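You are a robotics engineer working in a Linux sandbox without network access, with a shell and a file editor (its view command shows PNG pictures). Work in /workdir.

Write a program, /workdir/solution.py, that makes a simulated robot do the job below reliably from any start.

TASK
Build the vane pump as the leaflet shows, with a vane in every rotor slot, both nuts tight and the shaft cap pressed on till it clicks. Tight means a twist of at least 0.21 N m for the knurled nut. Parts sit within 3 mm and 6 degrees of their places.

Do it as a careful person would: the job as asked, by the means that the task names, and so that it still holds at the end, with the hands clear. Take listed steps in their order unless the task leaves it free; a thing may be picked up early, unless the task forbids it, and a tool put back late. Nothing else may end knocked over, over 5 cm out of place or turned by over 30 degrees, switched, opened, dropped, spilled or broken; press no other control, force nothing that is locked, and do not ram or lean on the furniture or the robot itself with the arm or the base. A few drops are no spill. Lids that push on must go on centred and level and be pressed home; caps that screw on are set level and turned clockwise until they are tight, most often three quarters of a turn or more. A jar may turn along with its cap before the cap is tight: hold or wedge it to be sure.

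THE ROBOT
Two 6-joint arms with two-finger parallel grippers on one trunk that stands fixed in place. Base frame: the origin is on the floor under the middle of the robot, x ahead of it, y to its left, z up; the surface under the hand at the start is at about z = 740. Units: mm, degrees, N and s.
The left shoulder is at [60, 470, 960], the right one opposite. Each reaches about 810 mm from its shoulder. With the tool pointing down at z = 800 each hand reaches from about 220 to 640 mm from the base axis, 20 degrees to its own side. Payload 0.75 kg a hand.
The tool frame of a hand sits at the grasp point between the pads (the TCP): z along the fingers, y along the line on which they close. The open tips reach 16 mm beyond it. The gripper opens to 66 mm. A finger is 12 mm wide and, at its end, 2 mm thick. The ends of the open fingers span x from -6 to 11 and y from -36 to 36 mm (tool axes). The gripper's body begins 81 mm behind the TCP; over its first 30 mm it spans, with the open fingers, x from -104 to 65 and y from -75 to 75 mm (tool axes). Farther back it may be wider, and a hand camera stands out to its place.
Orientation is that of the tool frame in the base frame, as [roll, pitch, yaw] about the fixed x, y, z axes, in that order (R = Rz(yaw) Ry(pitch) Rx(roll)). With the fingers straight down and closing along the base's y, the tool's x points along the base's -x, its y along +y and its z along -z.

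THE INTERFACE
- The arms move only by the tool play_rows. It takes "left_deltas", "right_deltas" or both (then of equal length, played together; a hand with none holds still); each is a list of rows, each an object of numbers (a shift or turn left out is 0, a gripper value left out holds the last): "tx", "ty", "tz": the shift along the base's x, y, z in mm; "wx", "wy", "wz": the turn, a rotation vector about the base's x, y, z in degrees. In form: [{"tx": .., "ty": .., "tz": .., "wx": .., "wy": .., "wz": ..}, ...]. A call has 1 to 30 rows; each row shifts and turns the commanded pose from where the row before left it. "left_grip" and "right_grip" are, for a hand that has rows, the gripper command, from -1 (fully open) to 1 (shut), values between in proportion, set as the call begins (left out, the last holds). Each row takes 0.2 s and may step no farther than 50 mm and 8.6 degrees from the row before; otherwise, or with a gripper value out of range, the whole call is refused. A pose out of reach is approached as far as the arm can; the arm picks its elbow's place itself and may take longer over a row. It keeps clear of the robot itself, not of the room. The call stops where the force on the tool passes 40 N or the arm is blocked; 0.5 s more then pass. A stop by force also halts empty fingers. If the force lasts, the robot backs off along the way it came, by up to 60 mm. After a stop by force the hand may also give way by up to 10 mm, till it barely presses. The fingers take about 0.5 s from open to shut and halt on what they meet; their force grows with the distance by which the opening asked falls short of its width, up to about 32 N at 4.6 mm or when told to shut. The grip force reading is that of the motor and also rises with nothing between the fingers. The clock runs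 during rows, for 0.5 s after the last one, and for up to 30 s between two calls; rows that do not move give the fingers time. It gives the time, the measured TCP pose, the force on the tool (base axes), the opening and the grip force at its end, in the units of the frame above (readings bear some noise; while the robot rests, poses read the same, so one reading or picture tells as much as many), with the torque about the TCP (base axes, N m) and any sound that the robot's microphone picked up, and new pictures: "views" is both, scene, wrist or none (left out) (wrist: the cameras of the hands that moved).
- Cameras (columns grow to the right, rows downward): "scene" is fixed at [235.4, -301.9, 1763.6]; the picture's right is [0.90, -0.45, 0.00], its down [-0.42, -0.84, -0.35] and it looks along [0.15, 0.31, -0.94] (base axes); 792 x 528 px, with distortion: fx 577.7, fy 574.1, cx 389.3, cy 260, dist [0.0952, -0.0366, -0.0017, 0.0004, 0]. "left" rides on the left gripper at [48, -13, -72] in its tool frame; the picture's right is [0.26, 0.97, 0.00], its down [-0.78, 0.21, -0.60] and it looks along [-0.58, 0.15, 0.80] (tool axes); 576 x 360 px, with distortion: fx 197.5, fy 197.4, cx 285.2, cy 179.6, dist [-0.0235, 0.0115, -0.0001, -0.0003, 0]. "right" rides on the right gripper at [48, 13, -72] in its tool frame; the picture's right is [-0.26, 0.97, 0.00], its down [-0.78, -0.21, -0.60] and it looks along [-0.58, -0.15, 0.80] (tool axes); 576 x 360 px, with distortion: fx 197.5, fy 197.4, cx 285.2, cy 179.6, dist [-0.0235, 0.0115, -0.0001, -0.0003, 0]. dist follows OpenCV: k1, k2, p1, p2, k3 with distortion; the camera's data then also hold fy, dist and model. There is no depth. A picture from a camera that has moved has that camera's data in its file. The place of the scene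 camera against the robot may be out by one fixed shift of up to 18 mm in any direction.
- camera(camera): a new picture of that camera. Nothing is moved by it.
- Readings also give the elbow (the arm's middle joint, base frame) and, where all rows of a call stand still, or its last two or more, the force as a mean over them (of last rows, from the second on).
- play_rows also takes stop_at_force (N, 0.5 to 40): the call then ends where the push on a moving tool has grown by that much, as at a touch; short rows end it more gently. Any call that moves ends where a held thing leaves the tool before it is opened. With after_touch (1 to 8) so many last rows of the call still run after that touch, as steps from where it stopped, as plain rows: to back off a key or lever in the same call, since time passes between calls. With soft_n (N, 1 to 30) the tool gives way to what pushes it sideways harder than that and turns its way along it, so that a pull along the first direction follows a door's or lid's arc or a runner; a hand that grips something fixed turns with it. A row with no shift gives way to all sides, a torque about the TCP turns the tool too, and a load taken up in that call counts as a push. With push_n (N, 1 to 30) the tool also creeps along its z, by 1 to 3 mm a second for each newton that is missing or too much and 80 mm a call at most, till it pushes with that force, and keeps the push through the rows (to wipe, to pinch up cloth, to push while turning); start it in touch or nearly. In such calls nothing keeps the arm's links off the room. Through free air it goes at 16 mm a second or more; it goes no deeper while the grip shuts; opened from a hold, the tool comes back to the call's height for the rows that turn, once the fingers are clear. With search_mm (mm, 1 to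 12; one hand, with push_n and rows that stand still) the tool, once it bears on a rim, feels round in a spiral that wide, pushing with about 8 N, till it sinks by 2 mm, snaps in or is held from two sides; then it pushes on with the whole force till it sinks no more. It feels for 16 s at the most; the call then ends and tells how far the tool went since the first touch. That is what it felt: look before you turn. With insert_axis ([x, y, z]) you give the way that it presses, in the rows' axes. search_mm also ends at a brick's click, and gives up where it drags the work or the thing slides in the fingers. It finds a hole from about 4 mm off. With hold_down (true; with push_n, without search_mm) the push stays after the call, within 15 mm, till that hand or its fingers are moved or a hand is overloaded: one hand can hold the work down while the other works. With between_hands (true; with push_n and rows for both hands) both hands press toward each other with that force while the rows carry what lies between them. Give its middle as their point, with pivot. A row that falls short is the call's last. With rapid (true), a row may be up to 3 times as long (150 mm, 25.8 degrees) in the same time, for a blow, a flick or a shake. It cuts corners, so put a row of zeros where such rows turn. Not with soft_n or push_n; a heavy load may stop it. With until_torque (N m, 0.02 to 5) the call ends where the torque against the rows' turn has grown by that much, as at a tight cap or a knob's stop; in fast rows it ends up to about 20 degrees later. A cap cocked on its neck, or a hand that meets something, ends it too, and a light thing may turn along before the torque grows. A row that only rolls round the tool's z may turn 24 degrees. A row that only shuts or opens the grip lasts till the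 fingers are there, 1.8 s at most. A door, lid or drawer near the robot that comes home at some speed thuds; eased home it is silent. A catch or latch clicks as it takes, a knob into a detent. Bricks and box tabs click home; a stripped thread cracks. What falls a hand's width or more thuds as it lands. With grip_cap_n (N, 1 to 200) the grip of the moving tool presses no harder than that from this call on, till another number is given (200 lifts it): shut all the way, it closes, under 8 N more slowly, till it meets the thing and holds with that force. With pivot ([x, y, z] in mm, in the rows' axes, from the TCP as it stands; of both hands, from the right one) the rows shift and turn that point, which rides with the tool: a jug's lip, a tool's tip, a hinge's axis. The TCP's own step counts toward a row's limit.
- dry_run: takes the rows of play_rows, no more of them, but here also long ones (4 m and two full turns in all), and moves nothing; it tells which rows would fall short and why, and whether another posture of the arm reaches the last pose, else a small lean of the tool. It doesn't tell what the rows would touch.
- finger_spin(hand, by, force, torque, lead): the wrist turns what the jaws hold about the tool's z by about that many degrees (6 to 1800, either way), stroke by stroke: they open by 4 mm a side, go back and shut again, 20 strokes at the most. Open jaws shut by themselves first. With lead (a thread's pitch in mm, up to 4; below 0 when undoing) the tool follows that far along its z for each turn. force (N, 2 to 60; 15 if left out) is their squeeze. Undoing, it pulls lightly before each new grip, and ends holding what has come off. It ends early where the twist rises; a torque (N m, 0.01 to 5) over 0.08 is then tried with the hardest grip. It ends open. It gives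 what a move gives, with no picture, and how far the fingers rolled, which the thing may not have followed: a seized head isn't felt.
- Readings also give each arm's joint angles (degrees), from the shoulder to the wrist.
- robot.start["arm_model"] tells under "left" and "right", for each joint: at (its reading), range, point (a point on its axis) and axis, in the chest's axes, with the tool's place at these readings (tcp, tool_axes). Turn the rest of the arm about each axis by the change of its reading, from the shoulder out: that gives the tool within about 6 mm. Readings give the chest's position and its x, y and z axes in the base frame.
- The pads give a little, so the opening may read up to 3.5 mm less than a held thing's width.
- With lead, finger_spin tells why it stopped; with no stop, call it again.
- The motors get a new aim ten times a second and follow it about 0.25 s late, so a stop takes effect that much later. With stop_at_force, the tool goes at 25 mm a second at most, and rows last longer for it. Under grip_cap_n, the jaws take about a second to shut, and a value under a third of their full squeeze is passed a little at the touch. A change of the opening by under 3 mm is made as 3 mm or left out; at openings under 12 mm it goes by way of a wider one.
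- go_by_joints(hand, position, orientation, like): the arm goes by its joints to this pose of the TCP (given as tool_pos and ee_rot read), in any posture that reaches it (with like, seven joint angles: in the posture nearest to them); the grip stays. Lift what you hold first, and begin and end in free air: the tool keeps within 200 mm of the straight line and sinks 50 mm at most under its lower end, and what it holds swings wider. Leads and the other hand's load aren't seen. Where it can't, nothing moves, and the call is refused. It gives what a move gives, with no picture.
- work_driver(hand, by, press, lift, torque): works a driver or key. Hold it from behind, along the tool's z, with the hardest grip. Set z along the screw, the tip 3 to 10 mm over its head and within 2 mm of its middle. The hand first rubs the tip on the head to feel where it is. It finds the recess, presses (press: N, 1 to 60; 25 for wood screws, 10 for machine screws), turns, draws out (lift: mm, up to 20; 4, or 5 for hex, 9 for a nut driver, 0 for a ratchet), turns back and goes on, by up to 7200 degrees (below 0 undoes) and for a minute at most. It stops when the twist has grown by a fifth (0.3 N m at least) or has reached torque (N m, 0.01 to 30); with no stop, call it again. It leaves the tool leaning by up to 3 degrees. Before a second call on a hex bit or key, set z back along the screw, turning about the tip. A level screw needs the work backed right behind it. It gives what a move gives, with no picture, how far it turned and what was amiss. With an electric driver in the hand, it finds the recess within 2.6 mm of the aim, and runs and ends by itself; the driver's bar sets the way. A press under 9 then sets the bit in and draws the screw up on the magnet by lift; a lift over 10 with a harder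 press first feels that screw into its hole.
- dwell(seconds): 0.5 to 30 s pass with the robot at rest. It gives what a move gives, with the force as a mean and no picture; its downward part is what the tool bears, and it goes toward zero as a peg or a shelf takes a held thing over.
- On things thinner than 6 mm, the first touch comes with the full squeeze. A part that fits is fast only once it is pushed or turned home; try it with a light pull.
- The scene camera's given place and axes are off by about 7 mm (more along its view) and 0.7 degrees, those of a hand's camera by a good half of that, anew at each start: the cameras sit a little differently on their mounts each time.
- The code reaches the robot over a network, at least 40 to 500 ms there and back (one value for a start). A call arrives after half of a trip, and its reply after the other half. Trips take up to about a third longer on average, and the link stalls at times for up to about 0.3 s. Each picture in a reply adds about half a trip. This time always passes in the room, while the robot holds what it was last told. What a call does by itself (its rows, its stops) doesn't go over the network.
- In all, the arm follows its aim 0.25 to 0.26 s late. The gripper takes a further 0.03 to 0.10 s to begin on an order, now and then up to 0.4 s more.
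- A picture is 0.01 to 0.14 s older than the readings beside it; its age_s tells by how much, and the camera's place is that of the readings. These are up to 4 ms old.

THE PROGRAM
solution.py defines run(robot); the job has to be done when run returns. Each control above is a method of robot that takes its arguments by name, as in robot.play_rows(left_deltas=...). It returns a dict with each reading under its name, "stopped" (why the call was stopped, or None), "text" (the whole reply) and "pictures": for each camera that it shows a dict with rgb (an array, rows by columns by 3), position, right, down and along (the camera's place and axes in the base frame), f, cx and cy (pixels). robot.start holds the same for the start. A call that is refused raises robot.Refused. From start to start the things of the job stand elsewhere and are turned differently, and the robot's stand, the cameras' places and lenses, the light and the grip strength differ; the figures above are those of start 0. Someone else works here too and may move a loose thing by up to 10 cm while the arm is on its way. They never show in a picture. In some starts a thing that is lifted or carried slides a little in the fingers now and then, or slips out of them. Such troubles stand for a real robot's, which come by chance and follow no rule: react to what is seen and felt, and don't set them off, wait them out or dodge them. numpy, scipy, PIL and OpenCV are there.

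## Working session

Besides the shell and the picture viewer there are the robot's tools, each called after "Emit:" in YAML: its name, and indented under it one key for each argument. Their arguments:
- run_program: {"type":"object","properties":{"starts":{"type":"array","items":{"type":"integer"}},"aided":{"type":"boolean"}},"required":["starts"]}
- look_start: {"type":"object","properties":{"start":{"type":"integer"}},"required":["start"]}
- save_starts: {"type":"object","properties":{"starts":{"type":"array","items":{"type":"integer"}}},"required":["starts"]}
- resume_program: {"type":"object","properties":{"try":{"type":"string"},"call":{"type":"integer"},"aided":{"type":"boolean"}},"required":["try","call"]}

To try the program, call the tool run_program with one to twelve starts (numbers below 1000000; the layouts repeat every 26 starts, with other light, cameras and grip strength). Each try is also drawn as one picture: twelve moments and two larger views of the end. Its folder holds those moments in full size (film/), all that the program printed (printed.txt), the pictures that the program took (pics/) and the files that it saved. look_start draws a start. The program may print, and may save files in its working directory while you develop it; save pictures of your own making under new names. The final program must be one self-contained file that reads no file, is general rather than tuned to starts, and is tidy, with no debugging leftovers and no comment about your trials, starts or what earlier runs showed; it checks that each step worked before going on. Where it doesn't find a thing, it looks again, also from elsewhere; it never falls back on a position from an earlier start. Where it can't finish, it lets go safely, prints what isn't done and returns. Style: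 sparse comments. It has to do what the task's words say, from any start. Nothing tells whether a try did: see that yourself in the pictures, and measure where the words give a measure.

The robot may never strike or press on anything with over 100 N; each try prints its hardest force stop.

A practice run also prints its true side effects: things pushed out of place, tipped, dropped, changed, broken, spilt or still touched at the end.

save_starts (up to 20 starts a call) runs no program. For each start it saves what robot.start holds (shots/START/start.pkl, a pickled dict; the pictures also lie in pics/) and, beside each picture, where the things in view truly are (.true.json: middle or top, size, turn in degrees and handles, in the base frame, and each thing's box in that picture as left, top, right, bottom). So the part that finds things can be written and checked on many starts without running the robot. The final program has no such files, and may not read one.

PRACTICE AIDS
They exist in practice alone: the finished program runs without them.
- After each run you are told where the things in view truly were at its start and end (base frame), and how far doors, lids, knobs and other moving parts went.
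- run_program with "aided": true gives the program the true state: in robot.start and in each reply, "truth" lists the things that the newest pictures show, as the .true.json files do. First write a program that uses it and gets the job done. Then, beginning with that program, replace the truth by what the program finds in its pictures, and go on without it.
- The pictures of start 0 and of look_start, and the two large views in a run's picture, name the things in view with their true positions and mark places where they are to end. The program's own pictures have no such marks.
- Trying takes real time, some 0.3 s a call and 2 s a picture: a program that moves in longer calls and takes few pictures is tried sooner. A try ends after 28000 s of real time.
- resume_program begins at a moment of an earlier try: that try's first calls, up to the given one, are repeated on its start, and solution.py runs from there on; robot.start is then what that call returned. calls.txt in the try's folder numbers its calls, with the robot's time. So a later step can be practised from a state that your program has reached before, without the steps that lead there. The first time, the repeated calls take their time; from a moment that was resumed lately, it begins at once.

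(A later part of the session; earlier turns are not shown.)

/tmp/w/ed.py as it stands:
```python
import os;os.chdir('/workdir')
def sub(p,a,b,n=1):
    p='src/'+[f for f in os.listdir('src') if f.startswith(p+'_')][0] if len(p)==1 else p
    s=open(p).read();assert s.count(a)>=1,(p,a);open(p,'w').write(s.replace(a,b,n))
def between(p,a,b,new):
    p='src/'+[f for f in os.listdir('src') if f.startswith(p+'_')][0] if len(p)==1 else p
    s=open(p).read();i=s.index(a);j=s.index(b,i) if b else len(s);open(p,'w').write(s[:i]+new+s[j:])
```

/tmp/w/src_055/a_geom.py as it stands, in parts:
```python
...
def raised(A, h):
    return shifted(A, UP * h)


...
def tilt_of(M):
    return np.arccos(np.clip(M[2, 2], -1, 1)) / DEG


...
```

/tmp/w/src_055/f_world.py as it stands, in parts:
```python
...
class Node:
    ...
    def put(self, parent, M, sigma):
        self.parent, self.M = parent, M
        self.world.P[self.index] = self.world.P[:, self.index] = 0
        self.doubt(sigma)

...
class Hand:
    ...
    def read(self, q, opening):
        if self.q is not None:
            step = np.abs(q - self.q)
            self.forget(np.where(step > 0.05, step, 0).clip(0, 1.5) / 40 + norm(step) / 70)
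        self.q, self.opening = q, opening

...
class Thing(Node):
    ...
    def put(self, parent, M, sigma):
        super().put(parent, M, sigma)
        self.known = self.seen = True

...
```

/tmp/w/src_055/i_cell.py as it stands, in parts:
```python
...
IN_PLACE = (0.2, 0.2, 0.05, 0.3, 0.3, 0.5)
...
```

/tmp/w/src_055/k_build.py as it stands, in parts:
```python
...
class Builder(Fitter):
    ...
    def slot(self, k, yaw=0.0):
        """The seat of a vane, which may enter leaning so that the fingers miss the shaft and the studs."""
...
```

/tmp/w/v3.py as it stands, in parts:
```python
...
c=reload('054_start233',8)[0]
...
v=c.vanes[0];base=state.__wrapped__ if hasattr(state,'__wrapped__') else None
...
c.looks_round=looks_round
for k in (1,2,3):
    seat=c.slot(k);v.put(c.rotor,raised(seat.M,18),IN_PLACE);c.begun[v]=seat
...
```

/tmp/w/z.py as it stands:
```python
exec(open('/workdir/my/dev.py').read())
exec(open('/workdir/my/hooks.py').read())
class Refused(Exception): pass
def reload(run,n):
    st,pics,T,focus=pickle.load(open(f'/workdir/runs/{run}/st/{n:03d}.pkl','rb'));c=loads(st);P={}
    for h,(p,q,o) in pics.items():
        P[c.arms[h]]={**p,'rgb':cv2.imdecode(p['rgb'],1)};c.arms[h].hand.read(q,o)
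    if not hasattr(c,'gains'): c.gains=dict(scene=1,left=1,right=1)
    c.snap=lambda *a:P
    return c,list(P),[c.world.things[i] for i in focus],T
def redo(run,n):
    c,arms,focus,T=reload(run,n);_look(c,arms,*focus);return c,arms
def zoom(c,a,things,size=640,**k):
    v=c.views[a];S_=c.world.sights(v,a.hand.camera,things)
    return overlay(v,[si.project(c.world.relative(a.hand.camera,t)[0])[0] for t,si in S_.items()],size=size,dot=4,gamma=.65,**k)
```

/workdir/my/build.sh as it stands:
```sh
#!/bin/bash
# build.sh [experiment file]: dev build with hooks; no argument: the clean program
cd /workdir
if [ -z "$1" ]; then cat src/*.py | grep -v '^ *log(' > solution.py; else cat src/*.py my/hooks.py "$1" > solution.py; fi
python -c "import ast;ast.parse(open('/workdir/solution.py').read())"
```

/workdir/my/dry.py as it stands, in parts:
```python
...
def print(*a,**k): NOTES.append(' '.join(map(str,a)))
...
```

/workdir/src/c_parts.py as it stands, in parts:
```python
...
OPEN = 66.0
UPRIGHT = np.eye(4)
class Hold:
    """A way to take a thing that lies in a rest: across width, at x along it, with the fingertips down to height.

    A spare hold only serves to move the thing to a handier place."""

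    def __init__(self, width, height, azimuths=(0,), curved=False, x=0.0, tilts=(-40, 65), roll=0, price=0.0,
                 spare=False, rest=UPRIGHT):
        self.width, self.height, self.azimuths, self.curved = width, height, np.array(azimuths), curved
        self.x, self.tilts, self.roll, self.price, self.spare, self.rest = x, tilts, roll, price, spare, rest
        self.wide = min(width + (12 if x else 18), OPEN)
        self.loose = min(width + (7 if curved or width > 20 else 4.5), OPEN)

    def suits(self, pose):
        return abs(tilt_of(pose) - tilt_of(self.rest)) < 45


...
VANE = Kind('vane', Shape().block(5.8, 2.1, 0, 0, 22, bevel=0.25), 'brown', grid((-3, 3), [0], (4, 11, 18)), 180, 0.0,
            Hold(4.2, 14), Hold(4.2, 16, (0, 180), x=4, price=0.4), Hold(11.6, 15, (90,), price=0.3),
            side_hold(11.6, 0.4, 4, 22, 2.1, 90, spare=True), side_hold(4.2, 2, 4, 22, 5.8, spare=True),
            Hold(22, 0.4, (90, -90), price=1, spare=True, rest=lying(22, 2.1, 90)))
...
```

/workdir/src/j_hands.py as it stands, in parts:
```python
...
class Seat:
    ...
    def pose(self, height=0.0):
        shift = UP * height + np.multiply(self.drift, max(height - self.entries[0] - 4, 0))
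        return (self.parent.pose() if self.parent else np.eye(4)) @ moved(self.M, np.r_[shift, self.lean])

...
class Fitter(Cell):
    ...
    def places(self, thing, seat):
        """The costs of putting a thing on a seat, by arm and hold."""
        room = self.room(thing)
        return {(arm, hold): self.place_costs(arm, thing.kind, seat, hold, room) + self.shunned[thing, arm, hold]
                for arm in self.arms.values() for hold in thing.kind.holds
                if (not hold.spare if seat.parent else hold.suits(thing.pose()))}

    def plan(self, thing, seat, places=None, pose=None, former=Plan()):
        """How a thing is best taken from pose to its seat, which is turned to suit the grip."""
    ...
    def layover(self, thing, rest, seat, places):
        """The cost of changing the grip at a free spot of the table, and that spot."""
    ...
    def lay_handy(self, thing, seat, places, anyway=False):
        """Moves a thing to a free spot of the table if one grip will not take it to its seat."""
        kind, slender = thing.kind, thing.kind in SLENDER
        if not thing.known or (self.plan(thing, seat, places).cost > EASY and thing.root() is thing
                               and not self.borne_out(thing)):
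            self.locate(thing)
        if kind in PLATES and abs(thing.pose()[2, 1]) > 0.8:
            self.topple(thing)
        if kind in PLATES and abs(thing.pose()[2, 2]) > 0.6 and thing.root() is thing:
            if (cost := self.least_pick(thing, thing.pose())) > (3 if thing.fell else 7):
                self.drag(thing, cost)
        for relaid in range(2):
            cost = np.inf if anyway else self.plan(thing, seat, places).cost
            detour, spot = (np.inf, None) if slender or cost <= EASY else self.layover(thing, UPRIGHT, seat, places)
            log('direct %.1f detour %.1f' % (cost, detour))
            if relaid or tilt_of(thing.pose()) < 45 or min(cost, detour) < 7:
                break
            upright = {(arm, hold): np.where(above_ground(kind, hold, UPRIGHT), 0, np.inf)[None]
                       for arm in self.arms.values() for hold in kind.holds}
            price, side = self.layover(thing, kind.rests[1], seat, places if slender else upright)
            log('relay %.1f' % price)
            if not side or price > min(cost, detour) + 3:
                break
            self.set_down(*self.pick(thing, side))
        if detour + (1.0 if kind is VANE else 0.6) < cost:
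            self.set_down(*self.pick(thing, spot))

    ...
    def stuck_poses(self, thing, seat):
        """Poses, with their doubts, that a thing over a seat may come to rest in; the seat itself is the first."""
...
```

```bash
cd /workdir; export OMP_NUM_THREADS=1; python - <<'E'
exec(open('/tmp/w/ed.py').read())
sub('c',"""    A spare hold only serves to move the thing to a handier place.\"\"\"
""","""    It serves while the thing leans from that rest by less than leeway; a spare hold, only to move it to a handier place.\"\"\"
""")
sub('c',"""spare=False, rest=UPRIGHT):""","""spare=False, rest=UPRIGHT, leeway=45):""")
sub('c',"""        self.wide = min(width + (12 if x else 18), OPEN)
""","""        self.leeway, self.wide = leeway, min(width + (12 if x else 18), OPEN)
""")
sub('c',"tilt_of(self.rest)) < 45","tilt_of(self.rest)) < self.leeway")
sub('c',"""            Hold(4.2, 14), Hold(4.2, 16, (0, 180), x=4, price=0.4), Hold(11.6, 15, (90,), price=0.3),
""","""            Hold(4.2, 14, leeway=76), Hold(4.2, 16, (0, 180), x=4, price=0.4, leeway=76),
            Hold(11.6, 15, (90,), price=0.3),
""")
E
cat my/dev.py | head -20; cat my/hooks.py; time python /tmp/w/v3.py | tail -n +7; grep -n "def tool" -A8 src/a_geom.py; grep -n "def tilt_of" -A4 src/a_geom.py
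```

```text
import glob,pickle,json,sys,time,os
for _f in sorted(glob.glob('/workdir/src/*.py')): exec(compile(open(_f).read(),_f,'exec'))
exec(open('/workdir/my/tools.py').read())
# dev instrumentation, appended after the sources
exec(open('/workdir/my/tools.py').read())
import traceback,copy
LOG=open('log.txt','w',buffering=1)
def S(v,n=1): return '['+' '.join(('%.*f'%(n,x)).replace('-0.0','0').replace('.0','') if n==1 else '%.*f'%(n,x) for x in v)+']'
def log(*a): print('%6.1f'%NOW[0],*a,file=LOG)
NOW=[0.];CALLS=[0];LOOKS=[0];TRUTH=[None];MOVES=[];T0=time.process_time()
class Spy:
    def __init__(s,robot): s._r=robot;s.start=robot.start;s.Refused=robot.Refused
    def __getattr__(s,name):
        f=getattr(s._r,name)
        def call(**k):
            r=f(**k);CALLS[0]+=1;NOW[0]=r.get('time',NOW[0])
            if r.get('truth'): TRUTH[0]=r['truth']
            if r.get('stopped'): log('STOPPED',name,r['stopped'])
            for l in r.get('text','').split('\n'):
                if l.strip() and not l.startswith(('time:','left_','right_','chest ','truth','picture')) and 'allow a turn' not in l: log('TEXT',l[:260])
            return r
        return call
_follow=Arm.follow
def follow(s,path,free=True,push=0.0,**o):
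    o['push']=push
    q0=s.hand.q.copy();a0=s.aim.copy();err=s.hand.error().copy();lag=s.lag.copy();r=_follow(s,path,free,**o)
    goal=forward(s.name,np.array(path[-1]));d=delta(goal,forward(s.name,s.hand.q+err))
    MOVES.append((s.name,free,s.weight,q0,a0,np.array(path)-err,s.aim.copy(),s.hand.q.copy(),lag,r['stopped']))
    log(' mv',s.name[0],len(path),('' if free else 'c')+(' p%g'%o['push'] if o.get('push') else ''),S(goal[:3,3],0),'miss',S(d[:3]),'%.1f'%norm(d[3:]),'Fz %.0f'%r[s.name+'_force'][2])
    return r
Arm.follow=follow
_grip=Arm.grip
def grip(s,w,*a,**k):
    p=s.pose();r=_grip(s,w,*a,**k);log(' grip',s.name[0],w,'->',r,S(delta(p,s.pose())[:3]));return r
Arm.grip=grip
_snap=Cell.snap
def snap(c,*arms):
    r=_snap(c,*arms);c._pics=r;return r
Cell.snap=snap
def nm(t): return t.kind.name.split()[-1 if t.kind in (PIN,BASE,RING) else 0][:6]
def draw(c,arm,name,text=''):
    v=c.views[arm];w=c.world;cam=arm.hand.camera
    S=w.sights(v,cam,[t for t in w.known() if t is not c.leaflet])
    im=overlay(v,[si.project(w.relative(cam,t)[0])[0] for t,si in S.items()],size=1152,centre=v.size/2,half=288,dot=3,gamma=.75)[216:936]
    cv2.putText(im,name+' '+text,(4,20),0,.7,(0,0,0),4);cv2.putText(im,name+' '+text,(4,20),0,.7,(255,255,255),1)
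    os.makedirs('ov',exist_ok=True);cv2.imwrite(f'ov/{name}.jpg',im[:,:,::-1],[1,88])
def state(c):
    r,v,p=c.robot,c.views,getattr(c,'_pics',None);c.robot,c.views,c._pics=None,{},None
    try: return dumps(c)
    finally: c.robot,c.views,c._pics=r,v,p
import io
class _P(pickle.Pickler):
    def persistent_id(s,o):
        if isinstance(o,Kind): return 'K'+o.name
        if isinstance(o,Hold): return [('H',k.name,k.holds.index(o)) for k in globals().values() if isinstance(k,Kind) and o in k.holds][0]
        if isinstance(o,type) and o.__name__ in globals() and globals()[o.__name__] is o and o.__name__ not in ('Rotation',): return 'C'+o.__name__
    def reducer_override(s,o):
        if type(o).__name__ in globals() and globals()[type(o).__name__] is type(o) and not isinstance(o,(type,Kind)) and hasattr(o,'__dict__'): return (object.__new__,(type(o),),o.__dict__)
        return NotImplemented
class _U(pickle.Unpickler):
    def persistent_load(s,i):
        if i[0]=='H': return s.persistent_load('K'+i[1]).holds[i[2]]
        return globals()[i[1:]] if i[0]=='C' else [k for k in globals().values() if isinstance(k,Kind) and k.name==i[1:]][0]
def dumps(o):
    f=io.BytesIO();_P(f).dump(o);return f.getvalue()
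def loads(b): return _U(io.BytesIO(b)).load()
_fit=Cell.fit_view
def fit_view(c,arm,*a,**k):
    if not getattr(c,'_fresh',0): return _fit(c,arm,*a,**k)
    p=arm.pose();r=_fit(c,arm,*a,**k)
    c._note.append(f'{arm.name[0]}{S(delta(p,arm.pose())[:3])}');return r
Cell.fit_view=fit_view
_look=Cell.look
def look(c,arms,*focus,**k):
    LOOKS[0]+=1;n=LOOKS[0];c._note=[];c._fresh=0;st=state(c);c._fresh=1;t0=time.process_time()
    seen=_look(c,arms,*focus,**k);c._fresh=0
    os.makedirs('st',exist_ok=True)
    pickle.dump((st,{a.name:({**p,'rgb':cv2.imencode('.png',p['rgb'])[1]},a.hand.q,a.hand.opening) for a,p in c._pics.items()},TRUTH[0],[c.world.things.index(t) for t in focus]),open(f'st/{n:03d}.pkl','wb'))
    show=list(dict.fromkeys([t.root() for t in focus]+list(focus)+[a.load for a in c.arms.values() if a.load]))
    log('look',n,' '.join(c._note),' '.join('%s:%.2f/%d'%(nm(t),t.score,t.size) for t in show),*['held %s t%.1f inB %s'%(S(a.load.M[:3,3]),tilt_of(a.load.pose()),S(local_delta(c.base.pose(),a.load.pose())[[0,1,2,5]])) for a in c.arms.values() if a.load])
    for a in arms: draw(c,a,f'{n:03d}{a.name[0]}')
    return seen
Cell.look=look
def mark(c,name):
    os.makedirs('ck',exist_ok=True);pickle.dump((state(c),CALLS[0],LOOKS[0]),open(f'ck/{name}.pkl','wb'));log('=== checkpoint',name,'call',CALLS[0],'cpu %.0f'%(time.process_time()-T0))
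    pickle.dump(MOVES,open('moves.pkl','wb'))
def restore(path,robot):
    st,CALLS[0],LOOKS[0]=pickle.load(open(path,'rb'));c=loads(st);c.robot=robot;return c
def true_of(name,near):
    name={'vane':'pump vane','rotor':'slotted rotor','shaft':'pump shaft','nut':'knurled nut','cap':'shaft cap','cover':'pump cover','bronze plate':'bronze wear plate','steel plate':'steel port plate'}.get(name,name)
    T=[t for t in TRUTH[0] or [] if t['name']==name]
    if not T: return '-'
    t=min(T,key=lambda t:norm(np.array(t['centre'])-near));return 'TRUE %s yaw %d tilt %d'%(S(t['centre'],0),t['yaw'],t['tilt'])
START=int(os.getcwd().split('start')[-1]) if 'start' in os.getcwd() else -1

def print(*a,**k):
    import builtins
    if START<0 or 'file' in k: return builtins.print(*a,**k)
    log('PRINT',*a)
slot 1 [496 -60 810]
   in [0.59 0.70 0.71 0.76 0.74 0.71 0.31 0.19 0.20 0.22 0.26]
   flush right [1 1 1 1 1 1 1 1 1 1 1] [0 1 1 0 0 0 0 0 0 0 0]
True ('[0 0 0 0 0 0]', '0.00')
   402r [0 0 0 0 0 0] 0.71
   404r [0 0 0 0 0 0] 0.00
   397r [0 0 0 0 0 0] 0.65
   394r [0 0 0 0 0 0] 0.00
   406r [0 0 0 0 0 0] 0.00
  plan inf None layover inf
slot 2 [496 -45 810]
   in [0.50 0.56 0.54 0.58 0.57 0.64 0.67 0.71 0.73 0.76]
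   flush right [1 1 1 1 1 1 1 1 1 1 1] [1 1 1 0 0 0 0 1 1 1 1]
   in [0.53 0.47 0.43 0.33 0.30 0.33 0.38 0.63 0.67 0.63]
   flush right [1 1 1 1 1 1 1 1 1 1 1] [0 0 0 1 1 1 0 1 0 1 1]
True ('[-6.4 0 20.1 0.1 58.8 -0.5]', '0.68')
   402r [-6.4 0.1 20.2 -0.6 58.8 -0.6] 0.74
   404r [-6.4 0.1 20.2 -0.6 58.6 -0.8] 0.67
   397r [-6.4 0.1 20.2 -0.8 58.6 -0.7] 0.72
   394r [-6.4 0.1 20.2 -0.8 58.4 -0.7] 0.73
   406r [-6.4 0 20.1 -0.8 58.2 -0.7] 0.71
  plan inf None layover inf
slot 3 [482 -36 810]
   in [0.54 0.62 0.69 0.74 0.77 0.79 0.62 0.54 0.39 0.28 0.30]
   flush right [1 1 1 1 1 1 1 1 1 1 1] [1 1 1 0 0 0 0 1 1 0 0]
   in [0.40 0.45 0.40 0.44 0.45 0.44 0.40 0.46 0.42 0.43 0.27]
   flush right [1 1 1 1 1 1 1 1 1 1 0] [0 0 0 0 0 0 0 0 0 0 0]
False False
all slots, leans
0 ['3.2/3.0', '3.5/3.1', 'inf/4.6', 'inf/inf', 'inf/inf']
1 ['inf/3.6', '3.7/4.0', 'inf/inf', 'inf/inf', 'inf/inf']
2 ['3.5/1.9', '2.3/1.9', 'inf/2.0', 'inf/inf', 'inf/inf']
3 ['3.9/3.7', '6.1/4.2', 'inf/6.0', 'inf/inf', 'inf/inf']
4 ['0.8/0.0', '0.9/0.0', '0.8/0.0', '0.8/0.0', '1.0/0.0']
5 ['0.5/0.0', '0.5/0.0', '0.4/0.0', '0.4/0.0', '0.8/0.0']
115:def tool(p, azimuth, tilt):
116-    """Tool pose whose fingers point down and, by tilt, toward azimuth."""
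117-    return frame(p, rz(azimuth) @ ry(-tilt) @ np.diag([-1.0, 1.0, -1.0]))
118-
119-
111:def tilt_of(M):
112-    return np.arccos(np.clip(M[2, 2], -1, 1)) / DEG
113-
114-
115-def tool(p, azimuth, tilt):
real	1m9.808s
user	1m7.699s
sys	0m0.557s
```

```bash
cd /workdir; export OMP_NUM_THREADS=1; python - <<'E'
exec(open('/tmp/w/ed.py').read())
sub('j',"""            price, side = self.layover(thing, kind.rests[1], seat, places if slender else upright)
""","""            price, side = min((self.layover(thing, rest, seat, places if slender else upright)
                               for rest in kind.rests[1:2 + (kind is VANE)]), key=lambda b: b[0])
""")
s=open('/tmp/w/v3.py').read()
head=s[:s.index("for k in (1,2,3):")]
open('/tmp/w/v5.py','w').write(head+'''
class Stop(Exception): pass
def pick(thing,spot,places=None):
    p=c.plan(thing,spot,places);a=thing.pose()@p.grip
    raise Stop('%s x%g cost %.1f tooltilt %.0f -> spot %s t%.0f tool %.0f'%(p.arm.name,p.hold.x,p.cost,180-tilt_of(a),S(spot.M[:3,3],0),tilt_of(spot.M),180-tilt_of(p.seat.pose()@p.grip)))
c.pick=pick
for k in eval(sys.argv[1]):
    seat=c.slot(k);places=c.places(c.vanes[0],seat);v.put(c.rotor,raised(seat.M,18),IN_PLACE)
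    for M,sg in c.stuck_poses(v,seat)[-3:]:
        v.put(c.rotor,M,sg);print(k,'%.0f'%tilt_of(v.pose()),end=' ');t=time.time()
        try: c.lay_handy(v,seat,places);print('direct')
        except Stop as e: print(e,'%.0fs'%(time.time()-t))
''')
E
(python /tmp/w/v5.py "(0,1)" | tail -n +7 > /tmp/w/o0 &  python /tmp/w/v5.py "(2,3)" | tail -n +7 > /tmp/w/o1; wait); cat /tmp/w/o0 /tmp/w/o1
```

```text
0 46 direct inf detour 4.6
right x4 cost 3.3 tooltilt 1 -> spot [280 0 740] t0 tool 45 12s
0 58 direct inf detour inf
relay 1.7
left x4 cost 1.5 tooltilt 42 -> spot [318 131 746] t90 tool 10 2s
0 70 direct inf detour inf
relay 2.3
left x4 cost 2.0 tooltilt 40 -> spot [314 10 746] t90 tool 20 2s
1 46 direct inf detour inf
relay 1.4
right x4 cost 1.1 tooltilt 29 -> spot [318 91 746] t90 tool 15 1s
1 58 direct inf detour inf
relay 1.4
left x4 cost 1.1 tooltilt 42 -> spot [318 131 746] t90 tool 10 1s
1 70 direct inf detour inf
relay 1.9
left x4 cost 1.5 tooltilt 40 -> spot [314 10 746] t90 tool 20 1s
2 46 direct inf detour 2.0
right x0 cost 0.7 tooltilt 14 -> spot [280 -120 740] t0 tool 60 2s
2 58 direct inf detour inf
relay 1.2
right x4 cost 1.0 tooltilt 17 -> spot [318 -131 746] t90 tool 15 1s
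2 70 direct inf detour inf
relay 1.7
right x4 cost 1.4 tooltilt 15 -> spot [318 -131 746] t90 tool 5 1s
3 46 direct inf detour 6.0
right x4 cost 3.4 tooltilt 14 -> spot [280 40 740] t0 tool 60 12s
3 58 direct inf detour inf
relay 1.4
right x4 cost 1.1 tooltilt 17 -> spot [318 91 746] t90 tool 15 2s
3 70 direct inf detour inf
relay 1.8
right x4 cost 1.5 tooltilt 40 -> spot [314 -10 746] t90 tool 20 2s
```

```bash
cd /workdir; export OMP_NUM_THREADS=1; python - <<'E'
exec(open('/tmp/w/ed.py').read())
sub('c',"""    It serves while the thing leans from that rest by less than leeway; a spare hold, only to move it to a handier place.""",
"""    The thing may lean from that rest by leeway. A spare hold only serves to move it to a handier place.""")
E
my/build.sh; awk 'length>120' solution.py; diff /tmp/w/sol_055.py solution.py; python -c "
import solution; print('ok')"; python -m pyflakes solution.py 2>&1 | head; rm -rf __pycache__; cp solution.py /tmp/w/sol_056.py; cp -r src /tmp/w/src_056
```

```text
259c259
<     A spare hold only serves to move the thing to a handier place."""
---
>     The thing may lean from that rest by leeway. A spare hold only serves to move it to a handier place."""
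262c262
<                  spare=False, rest=UPRIGHT):
---
>                  spare=False, rest=UPRIGHT, leeway=45):
265c265
<         self.wide = min(width + (12 if x else 18), OPEN)
---
>         self.leeway, self.wide = leeway, min(width + (12 if x else 18), OPEN)
269c269
<         return abs(tilt_of(pose) - tilt_of(self.rest)) < 45
---
>         return abs(tilt_of(pose) - tilt_of(self.rest)) < self.leeway
418c418,419
<             Hold(4.2, 14), Hold(4.2, 16, (0, 180), x=4, price=0.4), Hold(11.6, 15, (90,), price=0.3),
---
>             Hold(4.2, 14, leeway=76), Hold(4.2, 16, (0, 180), x=4, price=0.4, leeway=76),
>             Hold(11.6, 15, (90,), price=0.3),
2263c2264,2265
<             price, side = self.layover(thing, kind.rests[1], seat, places if slender else upright)
---
>             price, side = min((self.layover(thing, rest, seat, places if slender else upright)
>                                for rest in kind.rests[1:2 + (kind is VANE)]), key=lambda b: b[0])
2514a2517,2529
>     def stuck_poses(self, thing, seat):
>         """Poses, with their doubts, that a thing over a seat may come to rest in; the seat itself is the first."""
>         sigma = np.array([1, 1, 1.5, 3, 3, 2 * bool(thing.kind.period)])
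>         heights = np.arange(0, np.clip(seat.offset(thing)[2], 0, seat.entries[0] + 3) + 2, 4)
>         poses = [(raised(seat.M, height), sigma * (1 if height else 0.4)) for height in heights]
>         if seat.parent is self.rotor:
>             # A vane may tip outward onto the ring with its foot in the slot.
>             out = seat.M[:3, 3] / norm(seat.M[:3, 3])
>             for lean in range(22, 75, 12):
>                 tip = np.r_[(15 + lean / 10) * UP - (lean - 11) / 8 * out, lean * np.cross(UP, out)]
>                 poses.append((moved(seat.M, tip), (1.5, 0.6, 1.5, 3, 6, 2)))
>         return poses
> 
2518,2522c2533,2535
<         off, sigma = seat.offset(thing), np.array([1, 1, 1.5, 3, 3, 2 * bool(thing.kind.period)])
<         heights = np.arange(0, np.clip(off[2], 0, seat.entries[0] + 3) + 2, 4)
<         near = norm(off[:2]) < (12 if thing.kind in (PIN, VANE) else 45)
<         guesses = [(seat.parent, raised(seat.M, height), sigma * (1 if height else 0.4)) for height in heights]
<         scores, thing.known = np.zeros((0, len(heights))), False
---
>         near = norm(seat.offset(thing)[:2]) < (12 if thing.kind in (PIN, VANE) else 45)
>         guesses = [(seat.parent, *pose) for pose in self.stuck_poses(thing, seat)]
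>         scores, thing.known = np.zeros((0, len(guesses))), False
2524c2537
<             scores = np.vstack([scores, 0 * heights])
---
>             scores = np.vstack([scores, np.zeros(len(guesses))])
2533c2546,2547
<         scores = scores.min(0, initial=min(len(scores), 1)) + 0.03 * (heights == 0)
---
>         scores = scores.min(0, initial=min(len(scores), 1))
>         scores[0] += 0.03
ok
python3.13: No module named pyflakes
```

Emit:
run_program:
  starts: [1039,1050,1051,1052,1053,1054,1055,1056,1057,1058,1059,1060]

```text
start 1039: the program ran to its end; ended at 2550 s after 1037 calls; force stops 0; side effects: none; picture: runs/056_start1039/film.png
truly, at the start (base frame, mm): bronze wear plate middle [492.0, 170.0, 762.0], turned -71.0 degrees; cam ring middle [402.0, 179.0, 756.0], turned -65.0 degrees; steel port plate middle [590.0, 204.0, 762.0], turned -71.0 degrees; pump cover middle [567.0, 424.0, 755.0], turned -141.0 degrees; dowel pin middle [573.0, -254.0, 778.0], turned -85.0 degrees; dowel pin middle [577.0, -294.0, 778.0], turned -85.0 degrees; pump shaft middle [581.0, -344.0, 791.0], turned -85.0 degrees; slotted rotor middle [580.0, -414.0, 777.0], turned -85.0 degrees; pump vane middle [492.0, -261.0, 770.0], turned 5.0 degrees; pump vane middle [495.0, -296.0, 770.0], turned 5.0 degrees; pump vane middle [497.0, -332.0, 770.0], turned 5.0 degrees; pump vane middle [500.0, -368.0, 770.0], turned 5.0 degrees; pump vane middle [503.0, -404.0, 770.0], turned 5.0 degrees; pump vane middle [506.0, -440.0, 770.0], turned 5.0 degrees; knurled nut middle [274.0, -266.0, 751.0], turned 18.0 degrees; knurled nut middle [301.0, -390.0, 751.0], turned -153.0 degrees
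truly, at the end (base frame, mm): bronze wear plate middle [480.0, -50.0, 806.0], turned -90.0 degrees; cam ring middle [480.0, -50.0, 821.0], turned -90.0 degrees; steel port plate middle [480.0, -50.0, 836.0], turned -90.0 degrees; pump cover middle [480.0, -50.0, 849.0], turned 90.0 degrees; knurled nut middle [493.0, -85.0, 865.0], turned 120.0 degrees; knurled nut middle [467.0, -15.0, 865.0], turned -47.0 degrees; shaft cap middle [480.0, -50.0, 872.0], turned -121.0 degrees; pump parts holder middle [541.0, -347.0, 753.0], turned -85.0 degrees; ribbed board middle [520.0, 248.0, 749.0], turned -71.0 degrees
fitting vane 1: the right hand finds no clear way
The pump is built.

start 1050: the program ran to its end; ended at 2391 s after 987 calls; force stops 0; side effects: none; picture: runs/056_start1050/film.png
truly, at the start (base frame, mm): bronze wear plate middle [486.0, 145.0, 762.0], turned -72.0 degrees; cam ring middle [356.0, 298.0, 756.0], turned -96.0 degrees; steel port plate middle [585.0, 177.0, 762.0], turned -72.0 degrees; pump cover middle [488.0, 306.0, 767.0], turned -138.0 degrees; dowel pin middle [571.0, -292.0, 778.0], turned -71.0 degrees; pump shaft middle [588.0, -340.0, 791.0], turned -71.0 degrees; slotted rotor middle [605.0, -408.0, 777.0], turned -71.0 degrees; pump vane middle [481.0, -281.0, 770.0], turned 19.0 degrees; pump vane middle [493.0, -315.0, 770.0], turned 19.0 degrees; pump vane middle [504.0, -349.0, 770.0], turned 19.0 degrees; pump vane middle [516.0, -383.0, 770.0], turned 19.0 degrees; pump vane middle [527.0, -417.0, 770.0], turned 19.0 degrees; pump vane middle [539.0, -451.0, 770.0], turned 19.0 degrees; knurled nut middle [354.0, -70.0, 751.0], turned 175.0 degrees; knurled nut middle [340.0, -330.0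, 751.0], turned -8.0 degrees; shaft cap middle [364.0, -204.0, 748.0], turned 169.0 degrees
truly, at the end (base frame, mm): bronze wear plate middle [480.0, -100.0, 806.0], turned -90.0 degrees; cam ring middle [480.0, -100.0, 821.0], turned 90.0 degrees; steel port plate middle [480.0, -100.0, 836.0], turned -90.0 degrees; pump cover middle [480.0, -100.0, 849.0], turned 90.0 degrees; knurled nut middle [467.0, -65.0, 865.0], turned -140.0 degrees; knurled nut middle [493.0, -135.0, 865.0], turned 114.0 degrees; shaft cap middle [480.0, -100.0, 872.0], turned -171.0 degrees; pump parts holder middle [550.0, -353.0, 753.0], turned -71.0 degrees; ribbed board middle [516.0, 223.0, 749.0], turned -72.0 degrees
fitting the cam ring: the cam ring is not where it was
The pump is built.

start 1051: the program ran to its end; ended at 2547 s after 1011 calls; force stops 0; side effects: none; picture: runs/056_start1051/film.png
truly, at the start (base frame, mm): bronze wear plate middle [456.0, 337.0, 762.0], turned -88.0 degrees; cam ring middle [332.0, 258.0, 751.0], turned 8.0 degrees; steel port plate middle [560.0, 340.0, 762.0], turned -88.0 degrees; pump cover middle [618.0, 164.0, 749.0], turned 155.0 degrees; dowel pin middle [510.0, -50.0, 778.0], turned -75.0 degrees; dowel pin middle [521.0, -88.0, 778.0], turned -75.0 degrees; pump shaft middle [534.0, -137.0, 791.0], turned -75.0 degrees; slotted rotor middle [547.0, -206.0, 777.0], turned -75.0 degrees; pump vane middle [431.0, -72.0, 770.0], turned 15.0 degrees; pump vane middle [441.0, -106.0, 770.0], turned 15.0 degrees; pump vane middle [450.0, -141.0, 770.0], turned 15.0 degrees; pump vane middle [460.0, -176.0, 770.0], turned 15.0 degrees; pump vane middle [469.0, -210.0, 770.0], turned 15.0 degrees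; pump vane middle [479.0, -245.0, 770.0], turned 15.0 degrees; knurled nut middle [246.0, 35.0, 751.0], turned 113.0 degrees; knurled nut middle [378.0, 93.0, 751.0], turned -81.0 degrees
truly, at the end (base frame, mm): bronze wear plate middle [480.0, 100.0, 806.0], turned -90.0 degrees; cam ring middle [480.0, 100.0, 821.0], turned -90.0 degrees; steel port plate middle [480.0, 100.0, 836.0], turned -90.0 degrees; pump cover middle [480.0, 100.0, 849.0], turned 90.0 degrees; pump shaft middle [480.0, 100.0, 827.0], turned -89.0 degrees; knurled nut middle [493.0, 65.0, 865.0], turned -156.0 degrees; knurled nut middle [467.0, 135.0, 865.0], turned -51.0 degrees; shaft cap middle [480.0, 100.0, 872.0], turned -18.0 degrees; ribbed board middle [506.0, 404.0, 749.0], turned -88.0 degrees; pump parts holder middle [495.0, -147.0, 753.0], turned -75.0 degrees
The pump is built.

start 1052: the program ran to its end; ended at 1947 s after 893 calls; force stops 0; side effects: none; picture: runs/056_start1052/film.png
truly, at the start (base frame, mm): bronze wear plate middle [485.0, 117.0, 762.0], turned -96.0 degrees; cam ring middle [352.0, 152.0, 751.0], turned 19.0 degrees; steel port plate middle [589.0, 106.0, 762.0], turned -96.0 degrees; pump cover middle [569.0, 262.0, 767.0], turned -158.0 degrees; dowel pin middle [503.0, -302.0, 778.0], turned -103.0 degrees; dowel pin middle [494.0, -341.0, 778.0], turned -103.0 degrees; pump shaft middle [483.0, -389.0, 791.0], turned -103.0 degrees; slotted rotor middle [461.0, -456.0, 777.0], turned -103.0 degrees; pump vane middle [424.0, -283.0, 770.0], turned -13.0 degrees; pump vane middle [415.0, -318.0, 770.0], turned -13.0 degrees; pump vane middle [407.0, -353.0, 770.0], turned -13.0 degrees; pump vane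 middle [399.0, -388.0, 770.0], turned -13.0 degrees; pump vane middle [391.0, -423.0, 770.0], turned -13.0 degrees; pump vane middle [382.0, -458.0, 770.0], turned -13.0 degrees; knurled nut middle [380.0, -24.0, 751.0], turned -39.0 degrees; knurled nut middle [346.0, -202.0, 751.0], turned 57.0 degrees
truly, at the end (base frame, mm): bronze wear plate middle [480.0, -100.0, 806.0], turned -90.0 degrees; cam ring middle [480.0, -100.0, 821.0], turned -90.0 degrees; steel port plate middle [480.0, -100.0, 836.0], turned -90.0 degrees; pump cover middle [480.0, -100.0, 849.0], turned 90.0 degrees; pump shaft middle [480.0, -100.0, 827.0], turned -93.0 degrees; knurled nut middle [493.0, -135.0, 865.0], turned -26.0 degrees; knurled nut middle [467.0, -65.0, 865.0], turned 113.0 degrees; shaft cap middle [480.0, -100.0, 872.0], turned 113.0 degrees; pump parts holder middle [444.0, -380.0, 753.0], turned -103.0 degrees; ribbed board middle [544.0, 176.0, 749.0], turned -96.0 degrees
The pump is built.

start 1053: the program ran to its end; ended at 2375 s after 1081 calls; force stops 0; side effects: none; picture: runs/056_start1053/film.png
truly, at the start (base frame, mm): bronze wear plate middle [450.0, 275.0, 762.0], turned -76.0 degrees; cam ring middle [566.0, 87.0, 758.0], turned 50.0 degrees; steel port plate middle [551.0, 300.0, 762.0], turned -76.0 degrees; pump cover middle [407.0, 453.0, 761.0], turned 21.0 degrees; dowel pin middle [647.0, -139.0, 778.0], turned -95.0 degrees; dowel pin middle [643.0, -179.0, 778.0], turned -95.0 degrees; pump shaft middle [638.0, -229.0, 791.0], turned -95.0 degrees; slotted rotor middle [626.0, -298.0, 777.0], turned -95.0 degrees; pump vane middle [565.0, -132.0, 770.0], turned -5.0 degrees; pump vane middle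 [562.0, -168.0, 770.0], turned -5.0 degrees; pump vane middle [558.0, -203.0, 770.0], turned -5.0 degrees; pump vane middle [555.0, -239.0, 770.0], turned -5.0 degrees; pump vane middle [552.0, -275.0, 770.0], turned -5.0 degrees; pump vane middle [548.0, -311.0, 770.0], turned -5.0 degrees; knurled nut middle [491.0, -51.0, 752.0], turned 120.0 degrees; knurled nut middle [377.0, -294.0, 751.0], turned 90.0 degrees
truly, at the end (base frame, mm): bronze wear plate middle [480.0, 50.0, 806.0], turned -90.0 degrees; cam ring middle [480.0, 50.0, 821.0], turned -90.0 degrees; steel port plate middle [480.0, 50.0, 836.0], turned -90.0 degrees; pump cover middle [480.0, 50.0, 849.0], turned 90.0 degrees; dowel pin middle [493.0, 85.0, 818.0], turned -34.0 degrees; knurled nut middle [493.0, 15.0, 865.0], turned 81.0 degrees; knurled nut middle [467.0, 85.0, 865.0], turned 172.0 degrees; shaft cap middle [480.0, 50.0, 872.0], turned 16.0 degrees; ribbed board middle [485.0, 351.0, 749.0], turned -76.0 degrees; pump parts holder middle [599.0, -225.0, 753.0], turned -95.0 degrees
fitting the steel plate: the steel plate has slipped from the fingers
The pump is built.

start 1054: the program ran to its end; ended at 2089 s after 1023 calls; force stops 0; side effects: none; picture: runs/056_start1054/film.png
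truly, at the start (base frame, mm): bronze wear plate middle [514.0, 236.0, 762.0], turned -86.0 degrees; cam ring middle [492.0, 431.0, 761.0], turned 63.0 degrees; steel port plate middle [618.0, 244.0, 762.0], turned -86.0 degrees; pump cover middle [648.0, 441.0, 760.0], turned -100.0 degrees; dowel pin middle [629.0, -180.0, 778.0], turned -87.0 degrees; dowel pin middle [631.0, -220.0, 778.0], turned -87.0 degrees; pump shaft middle [634.0, -270.0, 791.0], turned -87.0 degrees; slotted rotor middle [632.0, -340.0, 777.0], turned -87.0 degrees; pump vane middle [547.0, -185.0, 770.0], turned 3.0 degrees; pump vane middle [549.0, -221.0, 770.0], turned 3.0 degrees; pump vane middle [551.0, -257.0, 770.0], turned 3.0 degrees; pump vane middle [553.0, -293.0, 770.0], turned 3.0 degrees; pump vane middle [555.0, -328.0, 770.0], turned 3.0 degrees; pump vane middle [557.0, -364.0, 770.0], turned 3.0 degrees; knurled nut middle [417.0, 53.0, 751.0], turned 59.0 degrees; knurled nut middle [469.0, -274.0, 751.0], turned -148.0 degrees
truly, at the end (base frame, mm): bronze wear plate middle [530.0, 0.0, 806.0], turned -90.0 degrees; cam ring middle [530.0, 0.0, 821.0], turned -90.0 degrees; steel port plate middle [530.0, 0.0, 836.0], turned -90.0 degrees; pump cover middle [530.0, 0.0, 849.0], turned 89.0 degrees; pump shaft middle [530.0, 0.0, 827.0], turned -90.0 degrees; knurled nut middle [543.0, -35.0, 865.0], turned 43.0 degrees; knurled nut middle [517.0, 35.0, 865.0], turned -94.0 degrees; shaft cap middle [530.0, 0.0, 872.0], turned 72.0 degrees; ribbed board middle [561.0, 305.0, 749.0], turned -86.0 degrees; pump parts holder middle [594.0, -272.0, 753.0], turned -87.0 degrees
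The pump is built.

start 1055: the program ran to its end; ended at 2259 s after 1018 calls; force stops 0; side effects: none; picture: runs/056_start1055/film.png
truly, at the start (base frame, mm): bronze wear plate middle [466.0, 176.0, 762.0], turned -80.0 degrees; cam ring middle [395.0, 53.0, 758.0], turned 107.0 degrees; steel port plate middle [569.0, 194.0, 762.0], turned -80.0 degrees; pump cover middle [551.0, 382.0, 760.0], turned -150.0 degrees; dowel pin middle [485.0, -149.0, 778.0], turned -100.0 degrees; dowel pin middle [478.0, -188.0, 778.0], turned -100.0 degrees; pump shaft middle [469.0, -237.0, 791.0], turned -100.0 degrees; slotted rotor middle [451.0, -305.0, 777.0], turned -100.0 degrees; pump vane middle [405.0, -134.0, 770.0], turned -10.0 degrees; pump vane middle [398.0, -170.0, 770.0], turned -10.0 degrees; pump vane middle [392.0, -205.0, 770.0], turned -10.0 degrees; pump vane middle [385.0, -240.0, 770.0], turned -10.0 degrees; pump vane middle [379.0, -276.0, 770.0], turned -10.0 degrees; pump vane middle [373.0, -311.0, 770.0], turned -10.0 degrees; knurled nut middle [602.0, -116.0, 751.0], turned 136.0 degrees; knurled nut middle [508.0, -405.0, 751.0], turned 170.0 degrees
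truly, at the end (base frame, mm): bronze wear plate middle [480.0, 0.0, 806.0], turned -90.0 degrees; cam ring middle [480.0, 0.0, 821.0], turned 90.0 degrees; steel port plate middle [480.0, 0.0, 836.0], turned -90.0 degrees; pump cover middle [480.0, 0.0, 849.0], turned 90.0 degrees; knurled nut middle [467.0, 35.0, 865.0], turned 140.0 degrees; knurled nut middle [493.0, -35.0, 865.0], turned -136.0 degrees; shaft cap middle [480.0, 0.0, 872.0], turned 125.0 degrees; pump parts holder middle [430.0, -230.0, 753.0], turned -100.0 degrees; ribbed board middle [506.0, 249.0, 749.0], turned -80.0 degrees
fitting the cam ring: the left hand was stopped on its way
The pump is built.

start 1056: the program ran to its end; ended at 2055 s after 1066 calls; force stops 0; side effects: none; picture: runs/056_start1056/film.png
truly, at the start (base frame, mm): bronze wear plate middle [420.0, 255.0, 762.0], turned -75.0 degrees; cam ring middle [312.0, 280.0, 756.0], turned 171.0 degrees; steel port plate middle [521.0, 283.0, 762.0], turned -75.0 degrees; pump cover middle [533.0, 434.0, 763.0], turned -157.0 degrees; dowel pin middle [475.0, -62.0, 778.0], turned -86.0 degrees; dowel pin middle [478.0, -101.0, 778.0], turned -86.0 degrees; pump shaft middle [481.0, -151.0, 791.0], turned -86.0 degrees; slotted rotor middle [481.0, -222.0, 777.0], turned -86.0 degrees; pump vane middle [393.0, -68.0, 770.0], turned 4.0 degrees; pump vane middle [396.0, -104.0, 770.0], turned 4.0 degrees; pump vane middle [398.0, -139.0, 770.0], turned 4.0 degrees; pump vane middle [401.0, -175.0, 770.0], turned 4.0 degrees; pump vane middle [404.0, -211.0, 770.0], turned 4.0 degrees; pump vane middle [406.0, -247.0, 770.0], turned 4.0 degrees; knurled nut middle [557.0, -247.0, 751.0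], turned 166.0 degrees; knurled nut middle [619.0, -300.0, 751.0], turned 12.0 degrees
truly, at the end (base frame, mm): bronze wear plate middle [480.0, 50.0, 806.0], turned -90.0 degrees; cam ring middle [480.0, 50.0, 821.0], turned -90.0 degrees; steel port plate middle [480.0, 50.0, 836.0], turned -91.0 degrees; pump cover middle [480.0, 50.0, 849.0], turned 89.0 degrees; dowel pin middle [493.0, 85.0, 818.0], turned -104.0 degrees; knurled nut middle [467.0, 85.0, 865.0], turned -136.0 degrees; knurled nut middle [493.0, 15.0, 865.0], turned 2.0 degrees; shaft cap middle [480.0, 50.0, 872.0], turned -115.0 degrees; ribbed board middle [453.0, 332.0, 749.0], turned -75.0 degrees; pump parts holder middle [441.0, -154.0, 753.0], turned -86.0 degrees
tightening nut 1: the fingers have rolled off the nut
pressing the cap on: the cap is not where it was
The pump is built.

start 1057: the program ran to its end; ended at 1967 s after 996 calls; force stops 0; side effects: none; picture: runs/056_start1057/film.png
truly, at the start (base frame, mm): bronze wear plate middle [415.0, 189.0, 762.0], turned -84.0 degrees; cam ring middle [430.0, 47.0, 757.0], turned -46.0 degrees; steel port plate middle [519.0, 201.0, 762.0], turned -84.0 degrees; pump cover middle [504.0, 377.0, 763.0], turned -31.0 degrees; dowel pin middle [678.0, -151.0, 778.0], turned -116.0 degrees; dowel pin middle [661.0, -187.0, 778.0], turned -116.0 degrees; pump shaft middle [639.0, -232.0, 791.0], turned -116.0 degrees; slotted rotor middle [603.0, -293.0, 777.0], turned -116.0 degrees; pump vane middle [605.0, -115.0, 770.0], turned -26.0 degrees; pump vane middle [589.0, -148.0, 770.0], turned -26.0 degrees; pump vane middle [573.0, -180.0, 770.0], turned -26.0 degrees; pump vane middle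 [557.0, -212.0, 770.0], turned -26.0 degrees; pump vane middle [542.0, -245.0, 770.0], turned -26.0 degrees; pump vane middle [526.0, -277.0, 770.0], turned -26.0 degrees; knurled nut middle [368.0, -180.0, 751.0], turned 18.0 degrees; knurled nut middle [312.0, -314.0, 751.0], turned 110.0 degrees
truly, at the end (base frame, mm): bronze wear plate middle [530.0, 0.0, 806.0], turned -90.0 degrees; cam ring middle [530.0, 0.0, 821.0], turned -90.0 degrees; steel port plate middle [530.0, 0.0, 836.0], turned -90.0 degrees; pump cover middle [530.0, 0.0, 849.0], turned -90.0 degrees; knurled nut middle [543.0, -35.0, 865.0], turned -55.0 degrees; knurled nut middle [517.0, 35.0, 865.0], turned 28.0 degrees; shaft cap middle [530.0, 0.0, 872.0], turned -14.0 degrees; ribbed board middle [460.0, 260.0, 749.0], turned -84.0 degrees; pump parts holder middle [602.0, -215.0, 753.0], turned -116.0 degrees
The pump is built.

start 1058: the program ran to its end; ended at 1594 s after 850 calls; force stops 0; side effects: none; picture: runs/056_start1058/film.png
truly, at the start (base frame, mm): bronze wear plate middle [325.0, 133.0, 762.0], turned -99.0 degrees; cam ring middle [310.0, 348.0, 757.0], turned -120.0 degrees; steel port plate middle [427.0, 116.0, 762.0], turned -99.0 degrees; pump cover middle [447.0, 289.0, 764.0], turned -144.0 degrees; dowel pin middle [534.0, -162.0, 778.0], turned -69.0 degrees; dowel pin middle [548.0, -200.0, 778.0], turned -69.0 degrees; pump shaft middle [566.0, -246.0, 791.0], turned -69.0 degrees; slotted rotor middle [586.0, -314.0, 777.0], turned -69.0 degrees; pump vane middle [457.0, -192.0, 770.0], turned 21.0 degrees; pump vane middle [470.0, -226.0, 770.0], turned 21.0 degrees; pump vane middle [483.0, -259.0, 770.0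], turned 21.0 degrees; pump vane middle [496.0, -293.0, 770.0], turned 21.0 degrees; pump vane middle [509.0, -326.0, 770.0], turned 21.0 degrees; pump vane middle [522.0, -360.0, 770.0], turned 21.0 degrees; knurled nut middle [345.0, -49.0, 751.0], turned 97.0 degrees; knurled nut middle [407.0, -457.0, 751.0], turned -166.0 degrees
truly, at the end (base frame, mm): bronze wear plate middle [480.0, -50.0, 806.0], turned -90.0 degrees; cam ring middle [480.0, -50.0, 821.0], turned -90.0 degrees; steel port plate middle [427.0, 116.0, 762.0], turned -99.0 degrees; pump cover middle [447.0, 289.0, 764.0], turned -144.0 degrees; dowel pin middle [467.0, -85.0, 818.0], turned -57.0 degrees; pump shaft middle [480.0, -50.0, 827.0], turned -34.0 degrees; slotted rotor middle [480.0, -50.0, 821.0], turned -34.0 degrees; pump vane middle [605.0, 394.0, 751.0], turned 160.0 degrees; pump vane middle [522.0, -360.0, 770.0], turned 21.0 degrees; knurled nut middle [345.0, -49.0, 751.0], turned 97.0 degrees; knurled nut middle [407.0, -457.0, 751.0], turned -166.0 degrees; shaft cap middle [666.0, -263.0, 748.0], turned -53.0 degrees; ribbed board middle [386.0, 189.0, 749.0], turned -99.0 degrees; pump parts holder middle [529.0, -261.0, 753.0], turned -69.0 degrees
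fitting vane 5: the vane does not go in
fitting vane 5: no hand can take the vane to its place
fitting vane 5: no hand can take the vane to its place
fitting vane 5: no hand can take the vane to its place
fitting vane 5: no hand can take the vane to its place
fitting vane 5: no hand can take the vane to its place
fitting vane 5: given up
Not done: fitting vane 5, fitting vane 6, squaring the rotor, fitting the steel plate, fitting the cover, tightening nut 1, tightening nut 2, pressing the cap on

start 1059: the program ran to its end; ended at 2249 s after 939 calls; force stops 0; side effects: none; picture: runs/056_start1059/film.png
truly, at the start (base frame, mm): bronze wear plate middle [466.0, 197.0, 762.0], turned -94.0 degrees; cam ring middle [556.0, 36.0, 759.0], turned 165.0 degrees; steel port plate middle [570.0, 190.0, 762.0], turned -94.0 degrees; pump cover middle [631.0, 339.0, 764.0], turned -53.0 degrees; dowel pin middle [603.0, -165.0, 778.0], turned -77.0 degrees; dowel pin middle [612.0, -204.0, 778.0], turned -77.0 degrees; pump shaft middle [623.0, -252.0, 791.0], turned -77.0 degrees; slotted rotor middle [633.0, -322.0, 777.0], turned -77.0 degrees; pump vane middle [523.0, -183.0, 770.0], turned 13.0 degrees; pump vane middle [531.0, -218.0, 770.0], turned 13.0 degrees; pump vane middle [539.0, -253.0, 770.0], turned 13.0 degrees; pump vane middle [547.0, -288.0, 770.0], turned 13.0 degrees; pump vane middle [555.0, -323.0, 770.0], turned 13.0 degrees; pump vane middle [563.0, -358.0, 770.0], turned 13.0 degrees; knurled nut middle [273.0, -17.0, 751.0], turned 19.0 degrees; knurled nut middle [355.0, -340.0, 751.0], turned -79.0 degrees
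truly, at the end (base frame, mm): bronze wear plate middle [480.0, -50.0, 806.0], turned -90.0 degrees; cam ring middle [480.0, -50.0, 821.0], turned -90.0 degrees; steel port plate middle [480.0, -50.0, 836.0], turned -90.0 degrees; pump cover middle [480.0, -50.0, 849.0], turned -90.0 degrees; knurled nut middle [467.0, -15.0, 865.0], turned 8.0 degrees; knurled nut middle [493.0, -85.0, 865.0], turned 37.0 degrees; shaft cap middle [480.0, -50.0, 872.0], turned 27.0 degrees; ribbed board middle [523.0, 258.0, 749.0], turned -94.0 degrees; pump parts holder middle [584.0, -261.0, 753.0], turned -77.0 degrees
fitting the cam ring: the cam ring is not the plate that lies there
The pump is built.

start 1060: the program ran to its end; ended at 2160 s after 1099 calls; force stops 0; side effects: none; picture: runs/056_start1060/film.png
truly, at the start (base frame, mm): bronze wear plate middle [418.0, 72.0, 762.0], turned -81.0 degrees; cam ring middle [313.0, 227.0, 760.0], turned -11.0 degrees; steel port plate middle [521.0, 89.0, 762.0], turned -81.0 degrees; pump cover middle [504.0, 295.0, 757.0], turned -25.0 degrees; dowel pin middle [564.0, -238.0, 778.0], turned -84.0 degrees; dowel pin middle [568.0, -278.0, 778.0], turned -84.0 degrees; pump shaft middle [573.0, -328.0, 791.0], turned -84.0 degrees; slotted rotor middle [574.0, -398.0, 777.0], turned -84.0 degrees; pump vane middle [482.0, -247.0, 770.0], turned 6.0 degrees; pump vane middle [486.0, -282.0, 770.0], turned 6.0 degrees; pump vane middle [489.0, -318.0, 770.0], turned 6.0 degrees; pump vane middle [493.0, -354.0, 770.0], turned 6.0 degrees; pump vane middle [497.0, -390.0, 770.0], turned 6.0 degrees; pump vane middle [500.0, -426.0, 770.0], turned 6.0 degrees; knurled nut middle [636.0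, -152.0, 751.0], turned -146.0 degrees; knurled nut middle [399.0, -48.0, 751.0], turned -10.0 degrees
truly, at the end (base frame, mm): bronze wear plate middle [480.0, -100.0, 806.0], turned -90.0 degrees; cam ring middle [480.0, -100.0, 821.0], turned 90.0 degrees; steel port plate middle [480.0, -100.0, 844.0], turned -90.0 degrees; pump cover middle [504.0, 295.0, 757.0], turned -25.0 degrees; dowel pin middle [493.0, -65.0, 818.0], turned -78.0 degrees; pump shaft middle [480.0, -100.0, 827.0], turned -28.0 degrees; slotted rotor middle [480.0, -100.0, 821.0], turned -28.0 degrees; pump vane middle [496.0, -89.0, 837.0], turned 23.0 degrees; knurled nut middle [636.0, -152.0, 751.0], turned -146.0 degrees; shaft cap middle [601.0, -508.0, 748.0], turned 40.0 degrees; pump parts holder middle [533.0, -332.0, 753.0], turned -84.0 degrees; ribbed board middle [459.0, 144.0, 749.0], turned -81.0 degrees
fitting vane 5: the vane is not on its seat
fitting the steel plate: the right hand cannot reach where it has to go
fitting the steel plate: the steel plate is not on its seat
fitting the steel plate: the steel plate does not go in
fitting the steel plate: the right hand cannot reach where it has to go
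fitting the steel plate: the right hand cannot reach where it has to go
fitting the steel plate: the right hand cannot reach where it has to go
fitting the steel plate: given up
Not done: fitting the steel plate, fitting the cover, tightening nut 1, tightening nut 2, pressing the cap on
```

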